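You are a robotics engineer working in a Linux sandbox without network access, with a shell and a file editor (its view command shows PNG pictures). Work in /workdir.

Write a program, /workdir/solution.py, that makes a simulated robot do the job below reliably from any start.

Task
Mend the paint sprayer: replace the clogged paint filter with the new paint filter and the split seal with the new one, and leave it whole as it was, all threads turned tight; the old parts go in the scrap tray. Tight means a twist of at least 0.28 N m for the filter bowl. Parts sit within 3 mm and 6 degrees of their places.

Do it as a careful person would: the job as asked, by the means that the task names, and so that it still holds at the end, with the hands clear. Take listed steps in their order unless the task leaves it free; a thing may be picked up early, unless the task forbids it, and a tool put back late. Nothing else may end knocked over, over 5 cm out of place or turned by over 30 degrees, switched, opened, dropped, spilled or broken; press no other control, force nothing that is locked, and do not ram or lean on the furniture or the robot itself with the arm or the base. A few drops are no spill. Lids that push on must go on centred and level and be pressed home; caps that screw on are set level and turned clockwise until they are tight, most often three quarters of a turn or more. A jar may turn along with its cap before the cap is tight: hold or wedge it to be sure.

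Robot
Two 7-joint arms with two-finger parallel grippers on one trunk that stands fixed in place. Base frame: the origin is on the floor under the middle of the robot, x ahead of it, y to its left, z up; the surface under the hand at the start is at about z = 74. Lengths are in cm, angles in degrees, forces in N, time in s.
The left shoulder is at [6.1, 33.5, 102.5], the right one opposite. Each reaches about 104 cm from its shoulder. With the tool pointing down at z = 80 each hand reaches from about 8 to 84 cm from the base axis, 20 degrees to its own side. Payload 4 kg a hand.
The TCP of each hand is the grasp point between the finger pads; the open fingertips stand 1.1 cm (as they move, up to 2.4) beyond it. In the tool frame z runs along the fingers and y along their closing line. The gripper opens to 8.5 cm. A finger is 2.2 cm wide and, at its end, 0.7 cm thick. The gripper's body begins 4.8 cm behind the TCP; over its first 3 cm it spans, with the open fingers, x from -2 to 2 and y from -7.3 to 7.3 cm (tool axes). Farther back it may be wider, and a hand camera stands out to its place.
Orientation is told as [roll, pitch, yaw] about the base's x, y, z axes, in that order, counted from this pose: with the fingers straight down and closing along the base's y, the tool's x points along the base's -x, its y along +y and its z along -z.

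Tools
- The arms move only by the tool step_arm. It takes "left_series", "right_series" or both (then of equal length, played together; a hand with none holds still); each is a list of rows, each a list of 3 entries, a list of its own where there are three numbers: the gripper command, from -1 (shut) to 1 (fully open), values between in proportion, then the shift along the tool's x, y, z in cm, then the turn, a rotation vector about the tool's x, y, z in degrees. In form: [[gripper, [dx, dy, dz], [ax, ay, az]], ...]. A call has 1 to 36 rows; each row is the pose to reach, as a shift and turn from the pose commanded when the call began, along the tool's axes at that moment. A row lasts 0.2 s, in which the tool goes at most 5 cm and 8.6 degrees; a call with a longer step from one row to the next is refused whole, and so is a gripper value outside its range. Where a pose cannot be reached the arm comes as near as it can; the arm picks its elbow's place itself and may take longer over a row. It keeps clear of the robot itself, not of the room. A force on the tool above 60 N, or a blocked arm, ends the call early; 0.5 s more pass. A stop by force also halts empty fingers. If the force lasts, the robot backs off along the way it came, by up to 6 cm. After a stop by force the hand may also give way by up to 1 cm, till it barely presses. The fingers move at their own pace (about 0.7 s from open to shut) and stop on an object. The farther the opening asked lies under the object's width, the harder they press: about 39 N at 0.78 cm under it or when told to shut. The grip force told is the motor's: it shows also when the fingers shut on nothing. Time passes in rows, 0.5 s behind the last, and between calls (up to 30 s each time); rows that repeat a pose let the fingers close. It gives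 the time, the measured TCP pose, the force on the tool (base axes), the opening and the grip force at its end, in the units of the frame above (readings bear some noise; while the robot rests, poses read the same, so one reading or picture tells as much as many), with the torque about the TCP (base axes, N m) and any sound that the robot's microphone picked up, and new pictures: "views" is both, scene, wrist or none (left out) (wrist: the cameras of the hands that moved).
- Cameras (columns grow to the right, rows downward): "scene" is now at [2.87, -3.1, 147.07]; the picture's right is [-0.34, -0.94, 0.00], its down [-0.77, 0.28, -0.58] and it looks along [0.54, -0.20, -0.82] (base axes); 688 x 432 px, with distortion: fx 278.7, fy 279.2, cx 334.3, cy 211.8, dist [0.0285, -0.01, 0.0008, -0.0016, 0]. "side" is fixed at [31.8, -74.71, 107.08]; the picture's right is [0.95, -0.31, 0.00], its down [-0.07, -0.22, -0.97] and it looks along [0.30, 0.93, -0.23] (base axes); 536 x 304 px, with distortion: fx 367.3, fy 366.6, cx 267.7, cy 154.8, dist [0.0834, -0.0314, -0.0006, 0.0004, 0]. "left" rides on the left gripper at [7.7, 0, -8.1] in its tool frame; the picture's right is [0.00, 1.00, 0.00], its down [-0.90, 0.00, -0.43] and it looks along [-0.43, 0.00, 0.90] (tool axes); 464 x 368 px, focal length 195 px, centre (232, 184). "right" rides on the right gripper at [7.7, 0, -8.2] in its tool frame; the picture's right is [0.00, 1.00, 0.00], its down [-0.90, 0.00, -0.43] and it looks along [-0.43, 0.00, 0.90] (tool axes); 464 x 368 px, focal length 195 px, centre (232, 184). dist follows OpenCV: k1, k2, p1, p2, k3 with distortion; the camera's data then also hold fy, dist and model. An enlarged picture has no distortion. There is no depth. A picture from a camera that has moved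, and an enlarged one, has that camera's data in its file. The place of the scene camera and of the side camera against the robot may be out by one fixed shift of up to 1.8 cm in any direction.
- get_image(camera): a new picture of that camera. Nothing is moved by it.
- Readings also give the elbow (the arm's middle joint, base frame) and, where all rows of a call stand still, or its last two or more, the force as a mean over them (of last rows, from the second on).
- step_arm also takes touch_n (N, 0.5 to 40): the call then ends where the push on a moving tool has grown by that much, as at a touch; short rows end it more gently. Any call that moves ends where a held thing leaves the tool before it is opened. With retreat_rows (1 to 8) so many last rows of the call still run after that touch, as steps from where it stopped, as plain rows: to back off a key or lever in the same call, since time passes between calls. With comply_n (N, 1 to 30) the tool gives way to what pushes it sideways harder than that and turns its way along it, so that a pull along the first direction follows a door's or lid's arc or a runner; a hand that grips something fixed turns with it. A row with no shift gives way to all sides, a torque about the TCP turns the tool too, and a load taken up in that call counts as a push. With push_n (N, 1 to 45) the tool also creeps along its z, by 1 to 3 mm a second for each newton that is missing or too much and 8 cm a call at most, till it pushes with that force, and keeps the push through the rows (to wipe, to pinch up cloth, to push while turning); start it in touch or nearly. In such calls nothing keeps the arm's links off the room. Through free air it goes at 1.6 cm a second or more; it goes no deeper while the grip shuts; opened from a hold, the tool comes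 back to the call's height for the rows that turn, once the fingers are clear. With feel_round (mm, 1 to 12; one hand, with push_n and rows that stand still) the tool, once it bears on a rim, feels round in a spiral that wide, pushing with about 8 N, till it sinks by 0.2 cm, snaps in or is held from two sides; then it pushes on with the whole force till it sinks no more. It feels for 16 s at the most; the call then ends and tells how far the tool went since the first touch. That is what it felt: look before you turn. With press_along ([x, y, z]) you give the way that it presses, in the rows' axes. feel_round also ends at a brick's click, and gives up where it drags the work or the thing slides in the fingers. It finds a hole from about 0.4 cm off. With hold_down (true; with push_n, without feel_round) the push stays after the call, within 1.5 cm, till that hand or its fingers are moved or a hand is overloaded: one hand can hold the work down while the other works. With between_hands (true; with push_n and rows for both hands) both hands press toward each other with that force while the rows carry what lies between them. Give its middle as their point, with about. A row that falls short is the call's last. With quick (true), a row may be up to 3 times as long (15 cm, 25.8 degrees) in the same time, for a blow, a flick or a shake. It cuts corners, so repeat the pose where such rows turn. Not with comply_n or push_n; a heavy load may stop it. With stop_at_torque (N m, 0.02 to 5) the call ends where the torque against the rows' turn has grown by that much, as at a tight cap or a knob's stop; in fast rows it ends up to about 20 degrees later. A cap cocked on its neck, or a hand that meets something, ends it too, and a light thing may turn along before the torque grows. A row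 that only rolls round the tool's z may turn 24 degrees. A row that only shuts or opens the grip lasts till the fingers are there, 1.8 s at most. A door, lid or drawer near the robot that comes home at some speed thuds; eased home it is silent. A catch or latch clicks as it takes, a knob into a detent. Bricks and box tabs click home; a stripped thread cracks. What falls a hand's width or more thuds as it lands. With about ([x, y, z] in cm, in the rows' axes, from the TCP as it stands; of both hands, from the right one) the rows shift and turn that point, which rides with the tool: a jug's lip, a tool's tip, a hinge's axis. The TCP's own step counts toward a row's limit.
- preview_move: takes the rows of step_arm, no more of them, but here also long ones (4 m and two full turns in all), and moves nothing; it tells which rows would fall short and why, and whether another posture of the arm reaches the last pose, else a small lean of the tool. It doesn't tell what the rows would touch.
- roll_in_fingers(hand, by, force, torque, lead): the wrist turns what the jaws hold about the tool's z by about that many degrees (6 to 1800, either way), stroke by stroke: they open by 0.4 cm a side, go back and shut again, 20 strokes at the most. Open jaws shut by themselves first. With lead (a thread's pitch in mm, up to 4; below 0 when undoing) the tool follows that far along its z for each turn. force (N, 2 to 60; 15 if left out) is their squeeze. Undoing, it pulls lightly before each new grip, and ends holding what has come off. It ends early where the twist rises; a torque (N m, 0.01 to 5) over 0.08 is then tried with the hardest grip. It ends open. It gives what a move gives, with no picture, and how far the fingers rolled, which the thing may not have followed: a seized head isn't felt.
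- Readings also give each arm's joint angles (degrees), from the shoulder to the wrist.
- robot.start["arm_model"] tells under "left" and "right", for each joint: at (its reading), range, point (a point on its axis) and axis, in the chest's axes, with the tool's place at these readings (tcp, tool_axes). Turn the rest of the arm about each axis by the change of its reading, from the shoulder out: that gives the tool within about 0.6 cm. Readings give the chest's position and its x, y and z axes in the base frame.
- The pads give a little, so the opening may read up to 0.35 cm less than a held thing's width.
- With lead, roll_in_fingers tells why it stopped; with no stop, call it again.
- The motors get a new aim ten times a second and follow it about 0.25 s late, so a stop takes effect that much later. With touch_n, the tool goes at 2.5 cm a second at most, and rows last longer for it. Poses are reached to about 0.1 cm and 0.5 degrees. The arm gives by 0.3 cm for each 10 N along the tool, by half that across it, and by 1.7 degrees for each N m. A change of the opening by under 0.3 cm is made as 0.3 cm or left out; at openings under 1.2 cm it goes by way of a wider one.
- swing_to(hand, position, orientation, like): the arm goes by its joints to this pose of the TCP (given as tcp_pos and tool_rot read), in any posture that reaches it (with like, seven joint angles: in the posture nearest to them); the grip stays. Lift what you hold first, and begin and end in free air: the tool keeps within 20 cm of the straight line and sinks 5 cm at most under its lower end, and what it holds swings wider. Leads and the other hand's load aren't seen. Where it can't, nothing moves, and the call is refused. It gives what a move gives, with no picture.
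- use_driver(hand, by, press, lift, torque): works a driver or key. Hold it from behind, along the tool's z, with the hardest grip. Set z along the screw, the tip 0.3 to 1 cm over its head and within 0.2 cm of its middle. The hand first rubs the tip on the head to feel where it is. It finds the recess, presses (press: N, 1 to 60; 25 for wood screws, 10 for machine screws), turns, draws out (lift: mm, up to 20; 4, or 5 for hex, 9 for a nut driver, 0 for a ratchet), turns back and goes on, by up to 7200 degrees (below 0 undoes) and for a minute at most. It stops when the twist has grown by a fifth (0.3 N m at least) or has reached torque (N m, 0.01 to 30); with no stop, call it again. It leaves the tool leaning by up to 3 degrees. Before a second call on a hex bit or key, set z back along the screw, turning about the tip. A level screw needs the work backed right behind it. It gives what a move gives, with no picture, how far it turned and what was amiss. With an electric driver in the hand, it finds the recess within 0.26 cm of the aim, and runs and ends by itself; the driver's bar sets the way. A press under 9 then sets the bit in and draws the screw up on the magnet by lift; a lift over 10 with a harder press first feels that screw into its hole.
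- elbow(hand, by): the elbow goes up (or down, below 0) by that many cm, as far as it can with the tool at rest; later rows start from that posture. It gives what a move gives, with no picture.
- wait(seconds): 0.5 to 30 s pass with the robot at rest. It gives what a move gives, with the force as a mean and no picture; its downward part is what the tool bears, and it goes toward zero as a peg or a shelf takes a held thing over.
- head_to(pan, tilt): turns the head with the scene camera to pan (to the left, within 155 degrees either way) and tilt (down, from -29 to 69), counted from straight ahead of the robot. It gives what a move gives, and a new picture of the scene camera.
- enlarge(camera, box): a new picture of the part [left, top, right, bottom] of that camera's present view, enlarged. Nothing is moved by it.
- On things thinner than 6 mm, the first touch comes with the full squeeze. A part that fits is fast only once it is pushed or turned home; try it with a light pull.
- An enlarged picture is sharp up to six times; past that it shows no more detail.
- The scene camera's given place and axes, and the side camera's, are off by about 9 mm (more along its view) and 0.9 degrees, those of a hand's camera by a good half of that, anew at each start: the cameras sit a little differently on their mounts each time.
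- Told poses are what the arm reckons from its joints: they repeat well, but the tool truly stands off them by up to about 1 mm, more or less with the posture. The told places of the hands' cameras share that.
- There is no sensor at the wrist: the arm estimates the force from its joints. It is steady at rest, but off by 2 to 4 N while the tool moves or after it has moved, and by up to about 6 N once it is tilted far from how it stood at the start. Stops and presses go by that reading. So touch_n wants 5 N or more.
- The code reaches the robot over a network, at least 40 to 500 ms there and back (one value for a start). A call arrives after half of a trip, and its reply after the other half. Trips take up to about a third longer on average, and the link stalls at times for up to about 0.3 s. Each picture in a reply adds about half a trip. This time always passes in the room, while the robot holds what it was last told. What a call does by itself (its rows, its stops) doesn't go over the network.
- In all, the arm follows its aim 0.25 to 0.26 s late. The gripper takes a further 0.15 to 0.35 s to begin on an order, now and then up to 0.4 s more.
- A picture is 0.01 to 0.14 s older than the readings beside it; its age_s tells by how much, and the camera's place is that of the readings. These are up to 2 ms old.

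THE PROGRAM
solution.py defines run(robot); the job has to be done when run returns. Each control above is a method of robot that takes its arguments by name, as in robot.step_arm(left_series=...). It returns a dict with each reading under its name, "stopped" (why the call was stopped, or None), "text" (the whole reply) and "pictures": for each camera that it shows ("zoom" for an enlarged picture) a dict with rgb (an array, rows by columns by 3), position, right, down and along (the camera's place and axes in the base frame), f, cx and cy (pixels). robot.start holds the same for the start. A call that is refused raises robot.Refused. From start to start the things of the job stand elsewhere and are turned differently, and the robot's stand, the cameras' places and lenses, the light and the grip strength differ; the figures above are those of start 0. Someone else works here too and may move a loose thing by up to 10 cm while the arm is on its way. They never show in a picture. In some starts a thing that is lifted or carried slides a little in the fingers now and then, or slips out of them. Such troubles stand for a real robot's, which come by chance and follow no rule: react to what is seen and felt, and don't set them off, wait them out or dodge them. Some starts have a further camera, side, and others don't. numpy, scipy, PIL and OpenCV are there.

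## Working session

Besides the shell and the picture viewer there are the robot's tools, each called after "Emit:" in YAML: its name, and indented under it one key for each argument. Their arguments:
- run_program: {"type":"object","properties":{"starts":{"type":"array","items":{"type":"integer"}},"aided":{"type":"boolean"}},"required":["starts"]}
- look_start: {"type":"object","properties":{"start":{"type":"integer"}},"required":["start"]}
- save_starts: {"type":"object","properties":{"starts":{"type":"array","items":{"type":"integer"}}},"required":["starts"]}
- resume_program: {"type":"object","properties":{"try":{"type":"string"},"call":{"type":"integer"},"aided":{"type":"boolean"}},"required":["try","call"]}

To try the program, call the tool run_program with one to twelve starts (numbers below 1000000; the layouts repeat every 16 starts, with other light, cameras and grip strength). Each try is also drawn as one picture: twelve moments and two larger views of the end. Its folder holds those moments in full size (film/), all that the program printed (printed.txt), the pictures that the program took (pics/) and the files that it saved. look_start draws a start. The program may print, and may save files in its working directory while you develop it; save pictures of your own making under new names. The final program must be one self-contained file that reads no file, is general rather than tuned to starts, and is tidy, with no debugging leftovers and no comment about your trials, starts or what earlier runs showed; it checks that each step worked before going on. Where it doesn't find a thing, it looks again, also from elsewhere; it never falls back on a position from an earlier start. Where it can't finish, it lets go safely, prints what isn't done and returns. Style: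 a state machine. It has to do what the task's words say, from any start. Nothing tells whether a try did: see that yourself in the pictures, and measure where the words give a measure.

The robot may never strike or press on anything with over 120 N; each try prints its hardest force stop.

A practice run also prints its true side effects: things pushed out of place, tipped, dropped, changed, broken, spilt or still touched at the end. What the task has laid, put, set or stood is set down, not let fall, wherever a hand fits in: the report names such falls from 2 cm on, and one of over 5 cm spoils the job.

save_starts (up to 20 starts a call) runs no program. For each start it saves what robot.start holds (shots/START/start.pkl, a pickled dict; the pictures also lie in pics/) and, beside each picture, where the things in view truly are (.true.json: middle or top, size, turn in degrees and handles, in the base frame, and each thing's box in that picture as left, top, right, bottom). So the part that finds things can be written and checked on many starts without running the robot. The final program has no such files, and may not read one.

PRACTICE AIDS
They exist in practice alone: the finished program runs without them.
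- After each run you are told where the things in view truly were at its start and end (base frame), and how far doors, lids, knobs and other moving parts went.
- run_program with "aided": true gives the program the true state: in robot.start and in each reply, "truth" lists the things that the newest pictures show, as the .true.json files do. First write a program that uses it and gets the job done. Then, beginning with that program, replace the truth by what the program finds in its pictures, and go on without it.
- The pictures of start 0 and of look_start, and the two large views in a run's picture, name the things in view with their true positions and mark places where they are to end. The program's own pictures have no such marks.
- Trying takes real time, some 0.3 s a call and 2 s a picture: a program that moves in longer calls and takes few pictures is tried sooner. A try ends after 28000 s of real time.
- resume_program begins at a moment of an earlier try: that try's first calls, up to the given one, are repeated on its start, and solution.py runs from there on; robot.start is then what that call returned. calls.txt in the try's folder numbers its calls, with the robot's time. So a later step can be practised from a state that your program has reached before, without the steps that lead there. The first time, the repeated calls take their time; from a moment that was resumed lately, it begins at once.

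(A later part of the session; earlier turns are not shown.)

```bash
cd /workdir && ls && wc -l src/*.py dev_*.py && cat build.sh resume.sh && cat src/00_header.py src/10_geometry.py
```

```text
base.py
build.sh
collect.py
dev_job.py
dev_log.py
dev_util.py
devlib.py
ed.py
exp.py
meas1.py
meas2.py
meas3.py
meas4.py
meas5.py
meas6.py
mont.py
pics
resume.sh
runs
shots
solution.py
src
src_bak_027
start0
t1.py
t10.py
t11.py
t12.py
t13.py
t14.py
t15.py
t16.py
t17.py
t18.py
t19.py
t2.py
t3.py
t4.py
t5.py
t6.py
t7.py
t8.py
t9.py
    98 src/00_header.py
   154 src/10_geometry.py
   249 src/20_vision.py
   231 src/30_arm.py
   292 src/40_bench.py
   197 src/50_find.py
   148 src/52_find2.py
   344 src/60_work.py
   266 src/70_job.py
    59 dev_job.py
    34 dev_log.py
    10 dev_util.py
  2082 total
#!/bin/bash
cd /workdir; cat src/*.py dev_log.py dev_job.py "$@" > solution.py; python -m pyflakes solution.py 2>/dev/null | head; python -c "import ast;ast.parse(open('solution.py').read())"; date
#!/bin/bash
# resume.sh RUN CALL [state] [extra files]
cd /workdir; f=$(ls runs/$1/snap_$2_*.pkl | head -1); st=${3:-$(basename $f .pkl | cut -d_ -f3-)}
python -c "print('RESUME=(%r,%r,%d)'%(open('$f','rb').read(),'$st',$2))" > /tmp/resume.py
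./build.sh /tmp/resume.py "${@:4}"; echo $f $st
"""Mends the paint sprayer: a new filter and a new seal go under the filter bowl.

The job is a state machine (class Job). Things are found by their colour and measured by
fitting their outlines to the pictures of the hand cameras, whose mounts are calibrated first.
Grips and routes are chosen against a model of the bench. Lengths are in cm, angles in degrees.
"""
import collections
import functools
import itertools

import cv2
import numpy as np
from scipy.optimize import least_squares
from scipy.spatial.transform import Rotation

UP = np.array([0.0, 0.0, 1.0])
FINGERS_DOWN = np.diag([-1.0, 1.0, -1.0])
BENCH_Z = 74.0
TALLEST = 17.5                  # over the bench, nothing of the job stands higher
UNKNOWN_HEIGHT = 28.0           # beside the job's things, others may stand this high
FARTHEST = 100.0                # from the robot's axis, nothing of the job stands farther
MOUNT_SPREAD = np.array([0.5, 0.5, 0.8, 0.6, 0.6, 0.6])

# The sprayer, from the foot of its neck: x toward the motor's end, y toward the gearbox.
SPRAYER_BOXES = {
    "plate": ((-4.0, -3.7, 0.0), (4.0, 18.7, 0.8)),
    "motor plate": ((4.0, 7.4, 0.0), (19.2, 18.7, 0.8)),
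    "manifold": ((-2.6, -2.6, 0.8), (2.6, 2.6, 4.6)),
    "outlet": ((-6.0, -0.9, 1.7), (-2.6, 0.9, 3.5)),
    "pipe": ((-1.3, 2.6, 0.8), (1.3, 10.5, 4.0)),
    "pump": ((-2.4, 10.5, 0.8), (2.4, 15.5, 7.0)),
    "gearbox": ((-3.0, 8.5, 6.7), (6.2, 18.0, 12.3)),
    "pedestal": ((3.0, 8.6, 0.8), (6.3, 17.5, 7.0)),
    "motor": ((6.2, 8.4, 0.8), (17.9, 17.7, 12.4)),
}
GEARBOX_ROUNDING = 1.3
NECK_STEPS = ((2.1, 4.6, 6.2), (1.8, 6.2, 6.8), (1.45, 6.8, 7.7))     # radius, foot, top
NECK_TOP_RIMS = ((1.44, 7.66), (1.31, 7.68), (1.23, 7.54))            # radius, height
NECK_SIDE_RIMS = ((2.03, 6.17), (1.79, 6.76), (1.45, 6.8))
NECK_SEAT = 6.8                 # the seal and the filter stand at this height
NECK_TOP = 7.7
BOWL_HOME = 5.2                 # the height of the tight bowl's lower edge
THREAD_LENGTH = 0.8
THREAD_PITCH_MM = 2
THREAD_DEGREES = 1440
TIGHT_TORQUE, LEAST_TORQUE = 0.5, 0.38          # N m; the second is for a weak grip

# The block on whose peg the new seal waits, from the peg's foot: x toward its empty socket.
BLOCK_BOX = ((-3.0, -3.0, 0.0), (10.0, 3.0, 1.2))
PEG_RADIUS, PEG_SHOULDER = 1.75, 2.4
SOCKET_AT, SOCKET_RADIUS, SOCKET_TOP = 6.75, 1.7, 2.5

TRAY_HALF, TRAY_WALL, TRAY_HEIGHT, TRAY_FLOOR = 6.5, 0.5, 3.0, 0.4
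TRAY_BOX = ((-TRAY_HALF, -TRAY_HALF, 0.0), (TRAY_HALF, TRAY_HALF, TRAY_HEIGHT))

FILTER_RADIUS, FILTER_LENGTH, FILTER_CAP, FILTER_BEVEL = 1.18, 7.2, 1.1, 0.1
MESH_RADIUS, FILTER_BORE = 1.1, 0.67
SEAL_RADIUS, SEAL_THICKNESS, SEAL_OUTLINE = 2.06, 0.48, 0.4
BOWL_LENGTH, CAP_RADIUS, COLLAR_RADIUS = 10.8, 2.49, 2.7
CAP_RIMS = ((2.2, 0.0), (2.5, 0.3), (2.5, 1.8))                       # radius, depth under the top
COLLAR_RIMS = ((2.25, 8.6), (2.7, 8.77), (2.7, 10.8))

FULL_OPENING = 8.5
PAD_HALF_WIDTH = 1.1
FINGER_ROOM = 1.6               # the fingers open this much wider than a part
HOVER = 4.5                     # from this far above its place a part is looked at
BOWL_RISE = 9.5                 # lifted by this much, the bowl is clear of the filter
SEAL_RELEASE = 0.65              # a seal's middle is this high over a level when the fingertips meet that
FIT_NUDGES = ((0, 0), (0, 0), (1, 0), (-1, 0), (0, 1), (0, -1))

# The ways to grip each part: (cost, slant, distance from the fingertips).
SEAL_GRIPS = [(0, 0, 0.6), (0.6, 12, 0.55), (1, -12, 0.55), (2, 22, 0.5), (2.5, -22, 0.5), (30, 0, 0.1)]
GRIPS = {
    "bowl": [(0, 0, 1.4)],
    "old seal": SEAL_GRIPS,
    "new seal": SEAL_GRIPS,
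    "new filter": [(0, 0, 1.2), (0.3, 12, 1.2), (0.8, -15, 1.2), (2, -30, 1.2), (4, -45, 1.0), (5, -45, 0.35),
                   (8, 45, 0.35)],
    "old filter": [(0, 45, 0.35), (0.5, -45, 0.35), (0, 0, 1.2), (0.5, 20, 1.2), (0.5, -20, 1.2), (1, 0, 0.9),
                   (0, 90, 0.8), (0, -90, 0.8), (1, 70, 0.5), (1, -70, 0.5)],
}
OLD_PARTS = ("old filter", "old seal")
MOST_TRIES = {"decide": 60, "recover": 20, "find_part": 15}          # other states are entered four times at most

HUES = {                        # from, to (degrees), least saturation, least brightness
    "red": (335, 370, 0.33, 35),
    "green": (105, 180, 0.13, 25),
    "blue": (203, 245, 0.40, 30),
}
LEAST_STEP = {"orange": 0.015, "red": 0.015, "green": 0.008, "blue": 0.015, "pale": 0.05, "dark": 0.05, "colour": 0.04}
LEAST_CONTRAST = {"orange": 0.035, "pale": 0.15, "dark": 0.15}
PART_LAYERS = {"new seal": "orange", "old seal": "dark", "new filter": "blue", "old filter": "pale", "bowl": "colour"}


class Setback(Exception):
    """A step did not work out; it may be tried again."""


# ---------------------------------------------------------------- geometry

def unit(v):
    v = np.asarray(v, float)
    return v / np.maximum(np.linalg.norm(v, axis=-1, keepdims=True), 1e-12)


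def turn(vector_deg):
    return Rotation.from_rotvec(np.asarray(vector_deg, float), degrees=True).as_matrix()


def turn_of(matrix):
    return Rotation.from_matrix(matrix).as_rotvec(degrees=True)


def angle_between(a, b):
    return float(np.degrees(np.arccos(np.clip(np.dot(unit(a), unit(b)), -1, 1))))


def least_turn(a, b):
    """The smallest rotation that takes direction a to direction b."""
    return turn(unit(np.cross(a, b)) * angle_between(a, b))


def frame_about(axis):
    """A rotation whose z is the given axis."""
    axis = unit(axis)
    if axis[2] < -0.99:
        return least_turn(-UP, axis) @ FINGERS_DOWN
    return least_turn(UP, axis)


def flat_distance(a, b):
    return float(np.hypot(a[0] - b[0], a[1] - b[1]))


def at_height(point, z):
    return np.array([point[0], point[1], z], float)


class Pose:
    """A place and an orientation."""

    def __init__(self, p, R):
        self.p, self.R = np.array(p, float), np.array(R, float)

    def to_world(self, points):
        return np.asarray(points, float) @ self.R.T + self.p

    def to_local(self, points):
        return (np.asarray(points, float) - self.p) @ self.R

    def shifted(self, by):
        return Pose(self.p + by, self.R)

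    def toward(self, other, share):
        return Pose(self.p + share * (other.p - self.p),
                    self.R @ turn(share * turn_of(self.R.T @ other.R)))

    def carrying(self, other):
        """The pose that other, given in this frame, has outside it."""
        return Pose(self.to_world(other.p), self.R @ other.R)

    def inverse(self):
        return Pose(-self.p @ self.R, self.R.T)


def level_pose(place, heading):
    return Pose(place, turn(UP * heading))


def heading_of(direction):
    return float(np.degrees(np.arctan2(direction[1], direction[0])))


def wrapped(angle):
    return (angle + 180.0) % 360.0 - 180.0


class Box:
    def __init__(self, name, pose, low, high):
        low, high = np.array(low, float), np.array(high, float)
        self.name, self.half = name, (high - low) / 2
        self.pose = Pose(pose.to_world((low + high) / 2), pose.R)

    def distance(self, points):
        over = np.abs(self.pose.to_local(points)) - self.half
        return np.linalg.norm(np.maximum(over, 0), axis=-1) + np.minimum(over.max(-1), 0)

    def top(self):
        return self.pose.p[2] + np.abs(self.pose.R[2]) @ self.half

    def surface(self, spacing):
        ticks = [np.linspace(-h, h, int(np.ceil(2 * h / spacing)) + 1) for h in self.half]
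        grid = np.array(list(itertools.product(*ticks)))
        return self.pose.to_world(grid[np.isclose(np.abs(grid), self.half).any(1)])


class Cylinder:
    def __init__(self, name, centre, axis, radius, length):
        self.name, self.centre, self.axis = name, np.array(centre, float), unit(axis)
        self.radius, self.length = radius, length

    def distance(self, points):
        offset = points - self.centre
        along = offset @ self.axis
        wide = np.sqrt(np.maximum(np.sum(offset * offset, -1) - along ** 2, 0)) - self.radius
        long = np.abs(along) - self.length / 2
        return np.hypot(np.maximum(wide, 0), np.maximum(long, 0)) + np.minimum(np.maximum(wide, long), 0)

    def top(self):
        rise = min(abs(self.axis[2]), 1.0)
        return self.centre[2] + rise * self.length / 2 + np.sqrt(1 - rise ** 2) * self.radius

    def end(self, sign):
        return self.centre + sign * self.axis * self.length / 2

    def placed(self, centre, axis=UP):
        return Cylinder(self.name, centre, axis, self.radius, self.length)

    def carried(self, pose):
        """The cylinder, given in the pose's frame, as it stands outside it."""
        return self.placed(pose.to_world(self.centre), pose.R @ self.axis)

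    def surface(self, spacing):
        levels = np.linspace(-0.5, 0.5, int(np.ceil(self.length / spacing)) + 1) * self.length
        count = max(8, int(2 * np.pi * self.radius / spacing))
        return np.concatenate([rim(self.centre + h * self.axis, self.axis, self.radius, count)[0] for h in levels])


def rim(centre, axis, radius, count=72):
    """Points of a circle, and their outward directions."""
    angles = np.linspace(0, 2 * np.pi, count, endpoint=False)
    out = np.column_stack([np.cos(angles), np.sin(angles), np.zeros(count)]) @ frame_about(axis).T
    return centre + radius * out, out


def in_sight(eye, points, solids, spare=0.35):
    """Which points the eye sees past the solids; the last bit of each ray is spared."""
    rays = points - eye
    lengths = np.linalg.norm(rays, axis=-1, keepdims=True)
    gone = np.full_like(lengths, 2.6)
    clear = np.ones(lengths.shape, bool)
    for _ in range(70 if solids else 0):
        live = (clear & (gone < lengths - spare))[..., 0]
        if not live.any():
            break
        here = eye + rays[live] / lengths[live] * gone[live]
        room = np.min([solid.distance(here) for solid in solids], axis=0)[:, None]
        clear[live] = room > 0
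        gone[live] += np.maximum(room, 0.2)
    return clear[..., 0]
```

```bash
cd /workdir && cat src/20_vision.py src/30_arm.py
```

```text
# ---------------------------------------------------------------- pictures

class View:
    """A picture and its camera; mount is the camera's measured offset from its told pose."""

    def __init__(self, picture, mount=None):
        self.rgb = picture["rgb"]
        self.blockers = []
        self.told = Pose(picture["position"], Rotation.from_matrix(
            np.column_stack([picture["right"], picture["down"], picture["along"]])).as_matrix())
        self.focal = np.array([picture["f"], picture.get("fy", picture["f"])], float)
        self.centre = np.array([picture["cx"], picture["cy"]], float) - 0.5
        self.dist = picture.get("dist")
        self.layers = {}
        self.remount(np.zeros(6) if mount is None else mount)

    def remount(self, mount):
        self.pose = Pose(self.told.to_world(mount[:3]), self.told.R @ turn(mount[3:]))

    def project(self, points):
        local = self.pose.to_local(points)
        xy = local[..., :2] / np.maximum(local[..., 2:], 0.5)
        if self.dist is not None:
            k1, k2, p1, p2, k3 = self.dist
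            x, y = xy[..., 0], xy[..., 1]
            r2 = np.minimum(x * x + y * y, 3.0)
            gain = 1 + r2 * (k1 + r2 * (k2 + r2 * k3))
            xy = np.stack([x * gain + 2 * p1 * x * y + p2 * (r2 + 2 * x * x),
                           y * gain + 2 * p2 * x * y + p1 * (r2 + 2 * y * y)], -1)
        return xy * self.focal + self.centre

    def ray(self, pixels):
        xy = (np.asarray(pixels, float) - self.centre) / self.focal
        if self.dist is not None:
            xy = cv2.undistortPoints(xy.reshape(-1, 1, 2), np.eye(3),
                                     np.asarray(self.dist, float)).reshape(xy.shape)
        return unit(np.concatenate([xy, np.ones_like(xy[..., :1])], -1)) @ self.pose.R.T

    def on_level(self, pixels, z):
        ray = self.ray(pixels)
        return self.pose.p + ray * (z - self.pose.p[2]) / np.minimum(ray[..., 2:], -0.02)

    def inside(self, pixels, border=1.0):
        height, width = self.rgb.shape[:2]
        return ((pixels >= border) & (pixels <= np.array([width, height]) - 1 - border)).all(-1)

    def scale_at(self, point):
        """Pixels to a centimetre."""
        return self.focal[0] / max(self.pose.to_local(point)[2], 1.0)

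    def sees(self, points):
        return self.inside(self.project(points)) & in_sight(self.pose.p, points, self.blockers)

    def patches(self, hue, cooling=0.0):
        """The patches of a hue; cooling takes that much of a warm cast out of the picture first."""
        low, high, saturation, brightness = HUES[hue]
        rgb = cv2.GaussianBlur(self.rgb * np.float32([1 - cooling, 1, 1 + cooling]), (0, 0), 1.0)
        h, s, v = cv2.split(cv2.cvtColor(rgb, cv2.COLOR_RGB2HSV))
        return blobs(((h - low) % 360 <= high - low) & (s >= saturation) & (v >= brightness))

    def slopes(self, blur):
        """How the blurred colour changes to the right and downward."""
        if blur not in self.layers:
            smooth = cv2.GaussianBlur(self.layer("colour"), (0, 0), blur)
            self.layers[blur] = [cv2.Sobel(smooth, cv2.CV_32F, dx, 1 - dx) * (blur + 1) / 8 for dx in (1, 0)]
        return self.layers[blur]

    def layer(self, name):
        """How much each pixel has of a hue or a shade, or its logarithmic colour."""
        if name not in self.layers:
            rgb = cv2.GaussianBlur(self.rgb.astype(np.float32), (0, 0), 0.8)
            r, g, b = cv2.split(rgb)
            total = r + g + b + 30
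            self.layers[name] = {
                "orange": lambda: (r - b) / total,
                "red": lambda: (r - np.maximum(g, b)) / total,
                "green": lambda: (g - r) / total,
                "blue": lambda: (b - r) / total,
                "pale": lambda: np.log(rgb.min(2) + 20),
                "dark": lambda: -np.log(rgb.max(2) + 20),
                "colour": lambda: np.log(rgb + 20),
            }[name]()
        return self.layers[name]


def sample(image, pixels):
    pixels = np.asarray(pixels, np.float32)
    flat = pixels.reshape(len(pixels), -1, 2)
    values = cv2.remap(image, flat[..., 0], flat[..., 1], cv2.INTER_LINEAR, borderMode=cv2.BORDER_REPLICATE)
    return values.reshape(pixels.shape[:-1] + image.shape[2:])


def circle_edge(centre, axis, radius, count=72):
    """An edge is (points, tangents, directions out of the thing, which points show)."""
    points, out = rim(centre, axis, radius, count)
    return points, np.cross(axis, out), out, np.ones(count, bool)


def cylinder_edge(eye, centre, axis, radius, length, count=72, side_count=6):
    """The outline of a cylinder as the eye sees it."""
    parts = []
    for end in (1, -1):
        points, tangents, out, _ = circle_edge(centre + end * axis * length / 2, axis, radius, count)
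        sight = unit(eye - points)
        face, wall = end * sight @ axis, np.sum(sight * out, 1)
        parts.append((points, tangents, out + end * axis, (face * wall < 0) & (np.abs(wall) > 0.03)))
    across = (eye - centre) - axis * np.dot(eye - centre, axis)
    near = min(radius / max(np.linalg.norm(across), 1e-6), 1.0)
    steps = np.linspace(-0.4, 0.4, side_count)[:, None] * length * axis
    for side in (1, -1):
        out = near * unit(across) + side * np.sqrt(1 - near ** 2) * np.cross(axis, unit(across))
        parts.append((centre + radius * out + steps, np.tile(axis, (side_count, 1)),
                      np.tile(out, (side_count, 1)), np.full(side_count, near < 0.8)))
    return join_edges(parts)


def box_edge(eye, box, rounding=0.1):
    """The outline of a box with rounded edges as the eye sees it."""
    eye, core, parts = box.pose.to_local(eye), box.half - rounding, []
    for k, pair in itertools.product(range(3), itertools.product((1, -1), repeat=2)):
        along, signs = np.eye(3)[k], np.insert(pair, k, 0)
        across = eye * (1 - along) - core * signs
        near = min(rounding / np.linalg.norm(across), 1.0)
        aside = np.cross(along, unit(across))
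        out = near * unit(across) + np.sqrt(1 - near ** 2) * aside * np.sign(aside @ signs)
        count = int(3 * core[k])
        points = core * signs + rounding * out + np.linspace(-0.8, 0.8, count)[:, None] * core[k] * along
        parts.append((box.pose.to_world(points), np.tile(box.pose.R[:, k], (count, 1)),
                      np.tile(box.pose.R @ out, (count, 1)), np.full(count, (out * signs).min() > -0.02)))
    return join_edges(parts)


def join_edges(parts):
    return tuple(np.concatenate(column) for column in zip(*parts))


def edge_in_view(view, edge):
    """Pixels of an edge, their outward normals, and which of them can be seen."""
    points, tangents, out, shown = edge
    pixels = view.project(points)
    along = unit(view.project(points + 0.01 * tangents) - pixels)
    normals = np.column_stack([along[:, 1], -along[:, 0]])
    flip = np.sum(normals * (view.project(points + 0.01 * out) - pixels), 1) < 0
    normals[flip] *= -1
    return pixels, normals, shown & view.inside(pixels, 3)


def nearest_steps(view, layer, pixels, normals, reach):
    """Along each normal, the offset to the best step in the layer, and that step's height.

    In a layer of one hue or shade only steps that fall outward count."""
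    reach = int(np.ceil(reach)) + 2
    offsets = np.arange(-reach - 1, reach + 2)
    along = np.column_stack([-normals[:, 1], normals[:, 0]])
    line = pixels[:, None] + offsets[None, :, None] * normals[:, None]
    profile = sum(sample(view.layer(layer), line + k * along[:, None]) for k in (-2, -1, 0, 1, 2)) / 5
    slope = profile[:, :-2] - profile[:, 2:]
    slope = np.linalg.norm(slope, axis=2) / np.sqrt(3) if slope.ndim == 3 else np.maximum(slope, 0)
    offsets = offsets[1:-1]
    peak = (slope[:, 1:-1] >= slope[:, :-2]) & (slope[:, 1:-1] > slope[:, 2:])
    merit = np.sqrt(slope[:, 1:-1]) * peak * np.exp(-0.7 * (offsets[1:-1] / reach) ** 2)
    rows, best = np.arange(len(pixels)), merit.argmax(1) + 1
    before, top, after = slope[rows, best - 1], slope[rows, best], slope[rows, best + 1]
    fine = 0.5 * (before - after) / np.minimum(before - 2 * top + after, -1e-9)
    return offsets[best] + np.clip(fine, -1, 1), top * (merit.max(1) > 0)


def trace_edge(view, layer, edge, reach_cm):
    """The picture's steps near an edge: (indices, pixels, normals, number of points in sight)."""
    pixels, normals, shown = edge_in_view(view, edge)
    index = np.flatnonzero(shown)
    index = index[view.sees(edge[0][index])]
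    if len(index) == 0:
        return index, pixels[index], normals[index], 0
    reach = max(reach_cm * view.scale_at(edge[0].mean(0)), 1.5)
    offset, height = nearest_steps(view, layer, pixels[index], normals[index], reach)
    keep = height > max(LEAST_STEP[layer], 0.2 * np.percentile(height, 75))
    found = pixels[index] + offset[:, None] * normals[index]
    return index[keep], found[keep], normals[index][keep], len(index)


def fit_edges(views, layer, model, guess, spread, reaches=(0.4, 0.2, 0.1, 0.05)):
    """Moves the numbers of model(numbers, view) -> edge till it lies on the pictures' steps.

    spread is how far each number may stray from its guess. Gives the numbers, and for each
    view the share of the edge that the picture bears out."""
    guess, spread = np.asarray(guess, float), np.asarray(spread, float)
    numbers = guess.copy()

    def misses(x, traces):
        edges = [model(x, view) for view in views]
        return [np.sum((view.project(edge[0][index]) - found) * normals, 1)
                for view, edge, (index, found, normals, _) in zip(views, edges, traces)]

    for reach in reaches:
        traces = [trace_edge(view, layer, model(numbers, view), reach) for view in views]
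        slack = [max(0.7, 0.25 * reach * view.scale_at(model(numbers, view)[0].mean(0))) for view in views]
        for _ in range(4):
            miss = misses(numbers, traces)
            weight = np.concatenate([1 / (1 + (m / s) ** 2) / s ** 2 for m, s in zip(miss, slack)]) / 4
            miss = np.concatenate(miss)
            slopes = np.column_stack([(np.concatenate(misses(numbers + step, traces)) - miss) / 1e-4
                                      for step in 1e-4 * np.eye(len(numbers))])
            numbers = numbers - np.linalg.solve(
                slopes.T @ (slopes * weight[:, None]) + np.diag(spread ** -2),
                slopes.T @ (miss * weight) + (numbers - guess) / spread ** 2)
    shares = [np.sum(np.abs(m) < 2.2 * s) / max(trace[3], 20)
              for m, s, trace in zip(misses(numbers, traces), slack, traces)]
    return numbers, np.array(shares)


def match_edge(view, edge, shifts, blur_cm):
    """How well the picture's steps follow the edge when it is moved by each of the shifts."""
    points, tangents, out, shown = edge
    if not shown.any():
        return np.zeros(len(shifts))
    _, normals, _ = edge_in_view(view, (points + shifts.mean(0), tangents, out, shown))
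    points, normals = points[shown], normals[shown]
    blur = max(blur_cm * view.scale_at(points[0] + shifts.mean(0)), 0.5)
    slopes = view.slopes(round(blur, 1))
    scores = []
    for chunk in np.array_split(shifts, len(shifts) // 2000 + 1):
        pixels = view.project(chunk[:, None] + points)
        gx, gy = (sample(slope, pixels) for slope in slopes)
        nx, ny = normals[:, :1], normals[:, 1:]
        across, along = np.linalg.norm(gx * nx + gy * ny, axis=2), np.linalg.norm(gx * ny - gy * nx, axis=2)
        step = np.maximum(across - along, 0) * view.inside(pixels)
        scores.append(np.mean(step / (step + 0.1), axis=1))
    return np.concatenate(scores)


def level_grid(half, step):
    ticks = np.arange(-half, half + step / 2, step)
    return np.array([(x, y, 0.0) for x in ticks for y in ticks])


def blobs(mask, least=6):
    """The pixels of each patch of the mask, the largest first."""
    count, labels, stats, _ = cv2.connectedComponentsWithStats(mask.astype(np.uint8))
    order = sorted(range(1, count), key=lambda i: -stats[i, cv2.CC_STAT_AREA])[:25]
    return [np.argwhere(labels == i)[:, ::-1].astype(float) for i in order if stats[i, cv2.CC_STAT_AREA] >= least]


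def footprint(view, pixels, z):
    """The rectangle that pixels cover on a level: middle, long side, short side, heading of the long side."""
    hull = cv2.convexHull(pixels.astype(np.float32))[:, 0]
    (x, y), (a, b), heading = cv2.minAreaRect(view.on_level(hull, z)[:, :2].astype(np.float32))
    return np.array([x, y, z]), max(a, b), min(a, b), heading + (90 if b > a else 0)

# ---------------------------------------------------------------- the arms

def fingertip(opening):
    """How far the fingertips stand beyond the TCP."""
    swing = -0.094 + opening / 11.43
    return 5.715 * np.sqrt(1 - swing ** 2) - 3.24


def hand_boxes(pose, opening):
    """The hand and the wrist as boxes."""
    half, tip = opening / 2, fingertip(opening)
    spans = [((-2.0, -4.0, -8.0), (2.0, 4.0, -4.8)),
             ((-3.7, -3.7, -16.0), (3.7, 3.7, -7.8)),
             ((-4.4, -4.4, -35.0), (4.4, 4.4, -16.0)),
             ((-5.5, -2.0, -11.8), (-3.0, 2.0, -7.4)),
             ((3.5, -4.7, -16.5), (8.2, 4.7, -13.2)),
             ((3.5, -1.0, -12.5), (7.0, 1.0, -9.0)),
             ((6.2, -2.2, -10.8), (9.8, 2.2, -7.4))]
    fingers = [(PAD_HALF_WIDTH, half, half + 0.7, tip - 3.75, tip),
               (0.8, half + 0.7, half + 1.3, tip - 3.75, tip - 1.0),
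               (1.6, half + 0.3, half + 2.3, tip - 5.0, tip - 3.4),
               (2.0, half * 0.5, half + 3.1, -4.8, tip - 4.6),
               (1.6, 3.0, 6.0 + 0.15 * opening, -9.5 + 0.3 * (FULL_OPENING - opening), -4.2)]
    for x, inner, outer, back, front in fingers:
        spans += [((-x, inner, back), (x, outer, front)), ((-x, -outer, back), (x, -inner, front))]
    return [Box("hand", pose, low, high) for low, high in spans]


@functools.lru_cache(maxsize=None)
def hand_points(tenths):
    """Points over the hand in its own frame, at an opening given in mm."""
    boxes = hand_boxes(Pose(np.zeros(3), np.eye(3)), tenths / 10)
    return np.concatenate([box.surface(1.1 if box.half.max() < 2.1 else 2.2 if box.half.max() < 5 else 4.4)
                           for box in boxes])


def split_attitude(R):
    """A tool orientation as its lean from straight down (a level rotation vector) and its heading."""
    lean = least_turn(-UP, R[:, 2])
    return turn_of(lean), heading_of(-(lean.T @ R)[:, 0])


def attitude(lean, heading):
    return turn(lean) @ turn(UP * heading) @ FINGERS_DOWN


def straight(start, goal, step=3.5, degrees=7.5):
    """The poses of a straight move."""
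    count = max(np.linalg.norm(goal.p - start.p) / step, np.linalg.norm(turn_of(start.R.T @ goal.R)) / degrees)
    count = max(int(np.ceil(count)), 1)
    return [start.toward(goal, i / count) for i in range(1, count + 1)]


class Arm:
    """One arm with its hand and camera."""

    def __init__(self, robot, side):
        self.robot, self.side = robot, side
        self.outward = 1.0 if side == "left" else -1.0
        start = robot.start
        model = start["arm_model"][side]
        chest = Pose(start["chest position"], np.array(start["chest axes"]).T)
        joints = chest.to_world(model["point"])
        self.shoulder = joints[1]
        self.upper, self.fore = np.linalg.norm(joints[3] - joints[1]), np.linalg.norm(joints[5] - joints[3])
        self.wrist_length = np.linalg.norm(chest.to_world(model["tcp"]) - joints[5])
        self.grip = 1.0
        still = {side + "_series": [[self.grip, [0, 0, 0], [0, 0, 0]]]}
        self.lens = dict(self.read(robot.step_arm(**still, views="wrist"))["pictures"][side])
        self.camera = self.pose.inverse().carrying(View(self.lens).told)
        self.mount = np.zeros(6)
        self.load = None
        self.rest = Pose([34.0, 40.0 * self.outward, 112.0], attitude(np.zeros(3), 45.0 * self.outward))
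        self.rest_joints = None

    def read(self, reply):
        self.pose = Pose(reply[self.side + "_tcp_pos"],
                         Rotation.from_euler("xyz", reply[self.side + "_tool_rot"], degrees=True).as_matrix()
                         @ FINGERS_DOWN)
        self.opening = reply[self.side + "_opening"]
        self.force = np.array(reply[self.side + "_contact_force"])
        self.torque = np.array(reply[self.side + "_wrist_torque"])
        self.joints = reply[self.side + "_joint angles"]
        self.roll = self.outward * self.joints[6]
        return reply

    # -- what the arm can reach

    def posture(self, pose):
        """Spare length of the arm, bend of the wrist, roll of the hand and twist of the forearm at a pose."""
        tool_z = pose.R[:, 2]
        span = pose.p - self.wrist_length * tool_z - self.shoulder
        length, longest = np.linalg.norm(span), self.upper + self.fore
        along = span / length
        usable = min(length, longest - 0.01)
        foot = (self.upper ** 2 - self.fore ** 2 + usable ** 2) / (2 * usable)
        side = unit(np.cross(UP, along))
        bulge = unit(np.cross(along, side) + 0.18 * self.outward * side)
        forearm = unit(usable * along - foot * along - np.sqrt(max(self.upper ** 2 - foot ** 2, 0)) * bulge)
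        hinge = np.cross(forearm, tool_z)
        return (longest - length, angle_between(forearm, tool_z), wrapped(270 - heading_of(hinge @ pose.R)),
                angle_between(hinge, np.cross(bulge, along)))

    def strain(self, pose):
        """Nought for an easy pose, infinite for one that is out of reach."""
        spare, bend, roll, twist = self.posture(pose)
        if spare < 1.2 or not 22 < bend < 111 or abs(roll) > 156 or twist > 115:
            return np.inf
        return (0.2 * max(4.0 - spare, 0) ** 2 + 0.015 * max(9.0 - spare, 0) ** 2
                + 0.005 * max(bend - 98, 38 - bend, 0) ** 2 + 0.001 * max(abs(roll) - 120, 0) ** 2
                + 0.003 * max(twist - 80, 0) ** 2)

    def drawn_in(self, pose, spare=2.0):
        """The pose, moved level toward the shoulder as far as its reach needs."""
        span = pose.p - self.wrist_length * pose.R[:, 2] - self.shoulder
        widest = np.sqrt(max((self.upper + self.fore - spare) ** 2 - span[2] ** 2, 1.0))
        level = at_height(span, 0)
        return pose.shifted(-unit(level) * max(np.linalg.norm(level) - widest, 0))

    def eye(self, pose):
        return pose.carrying(self.camera).to_world(self.mount[:3])

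    # -- moving

    def follow(self, poses, hold=1, **options):
        """Plays the poses; gives the reason for an early stop, or None."""
        poses = list(poses)
        while poses:
            start, rows = self.pose, []
            for pose in poses[:36 - hold]:
                turned = turn_of(start.R.T @ pose.R)
                if rows and np.linalg.norm(turned) > 160:
                    break
                rows.append([self.grip, start.to_local(pose.p).tolist(), turned.tolist()])
            poses = poses[len(rows):]
            reply = self.read(self.robot.step_arm(**{self.side + "_series": rows + rows[-1:] * hold},
                                                  views="none", **options))
            if reply["stopped"]:
                return reply["stopped"]
            if "out of reach" in reply["text"] and np.linalg.norm(start.to_world(rows[-1][1]) - self.pose.p) > 0.6:
                return "the way is out of reach"
        return None

    def go(self, poses, **options):
        stop = self.follow(poses, **options)
        if stop:
            raise Setback(f"the {self.side} hand was stopped: {stop}")

    def shift(self, by, step=2.5, **options):
        self.go(straight(self.pose, self.pose.shifted(by), step), **options)

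    def settle(self, goal, within=0.02):
        """Trims the pose in free air till it reads as the goal."""
        for _ in range(4):
            if (np.linalg.norm(goal.p - self.pose.p) < within
                    and np.linalg.norm(turn_of(self.pose.R.T @ goal.R)) < 10 * within):
                return
            self.go(straight(self.pose, goal, 1.5))

    def feel(self, by, newtons=6.0, step=0.15):
        """Moves gently till a touch; tells whether there was one."""
        return self.follow(straight(self.pose, self.pose.shifted(by), step), touch_n=newtons) is not None

    def feel_round(self, millimetres):
        """Presses lightly down and feels in a spiral for the way in."""
        self.follow([self.pose], hold=2, push_n=8, feel_round=millimetres, press_along=(-UP @ self.pose.R).tolist())

    def roll_part(self, degrees, **options):
        """Turns the threaded part between the fingers; gives how far they rolled, and why they stopped."""
        reply = self.read(self.robot.roll_in_fingers(hand=self.side, by=degrees, force=30,
                                                     lead=THREAD_PITCH_MM * int(np.sign(degrees)), **options))
        self.grip = min(self.opening / FULL_OPENING * 2 - 1, 1.0)
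        return abs(reply["fingers rolled"]), reply["stopped"] or ""

    def set_opening(self, width):
        self.grip = float(np.clip(width / FULL_OPENING * 2 - 1, -1, 1))
        self.follow([self.pose], hold=2)

    def holding(self):
        """Whether there is a load between the fingers."""
        return self.load is not None and -0.6 < self.opening - 2 * self.load.radius < 0.4

    def check_hold(self):
        if self.load is not None and not self.holding():
            raise Setback(f"the {self.load.name} is not in the fingers")

    def unwind(self):
        """At rest, takes up the posture that the arm first had there, if it has strayed far from it."""
        if self.rest_joints is None:
            self.rest_joints = self.joints
        elif np.abs(np.subtract(self.joints, self.rest_joints)).max() > 75:
            log('UNWIND',self.joints,self.rest_joints)
            self.swing_to_rest()

    def swing_to_rest(self):
        angles = Rotation.from_matrix(self.rest.R @ FINGERS_DOWN).as_euler("xyz", degrees=True)
        self.read(self.robot.swing_to(hand=self.side, position=self.rest.p.tolist(), orientation=angles.tolist(),
                                      like=list(self.joints if self.rest_joints is None else self.rest_joints)))

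    # -- looking

    def look(self, points=None, past_load=True):
        """A picture from the hand's camera, enlarged on the points if there are any."""
        if points is None:
            picture = self.robot.get_image(camera=self.side)["pictures"][self.side]
        else:
            whole = View(self.lens)
            whole.told = self.pose.carrying(self.camera)
            whole.remount(self.mount)
            picture = enlarged(self.robot, self.side, whole, points)
        view = View(picture, self.mount)
        view.tool = view.told.carrying(self.camera.inverse())
        view.blockers = hand_boxes(view.tool, self.opening)
        if past_load and self.load is not None:
            view.blockers.append(self.load.carried(view.tool))
        return view


def enlarged(robot, camera, whole, points):
    height, width = whole.rgb.shape[:2]
    pixels, size = whole.project(points), np.array([width, height])
    half = np.clip((pixels.max(0) - pixels.min(0)) / 2, size / 12, size / 2)
    middle = np.clip((pixels.max(0) + pixels.min(0)) / 2, half, size - half)
    box = [int(v) for v in np.concatenate([middle - half, middle + half])]
    return robot.enlarge(camera=camera, box=box)["pictures"]["zoom"]


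def ball(centre, radius):
    return centre + radius * np.vstack([np.eye(3), -np.eye(3)])
```

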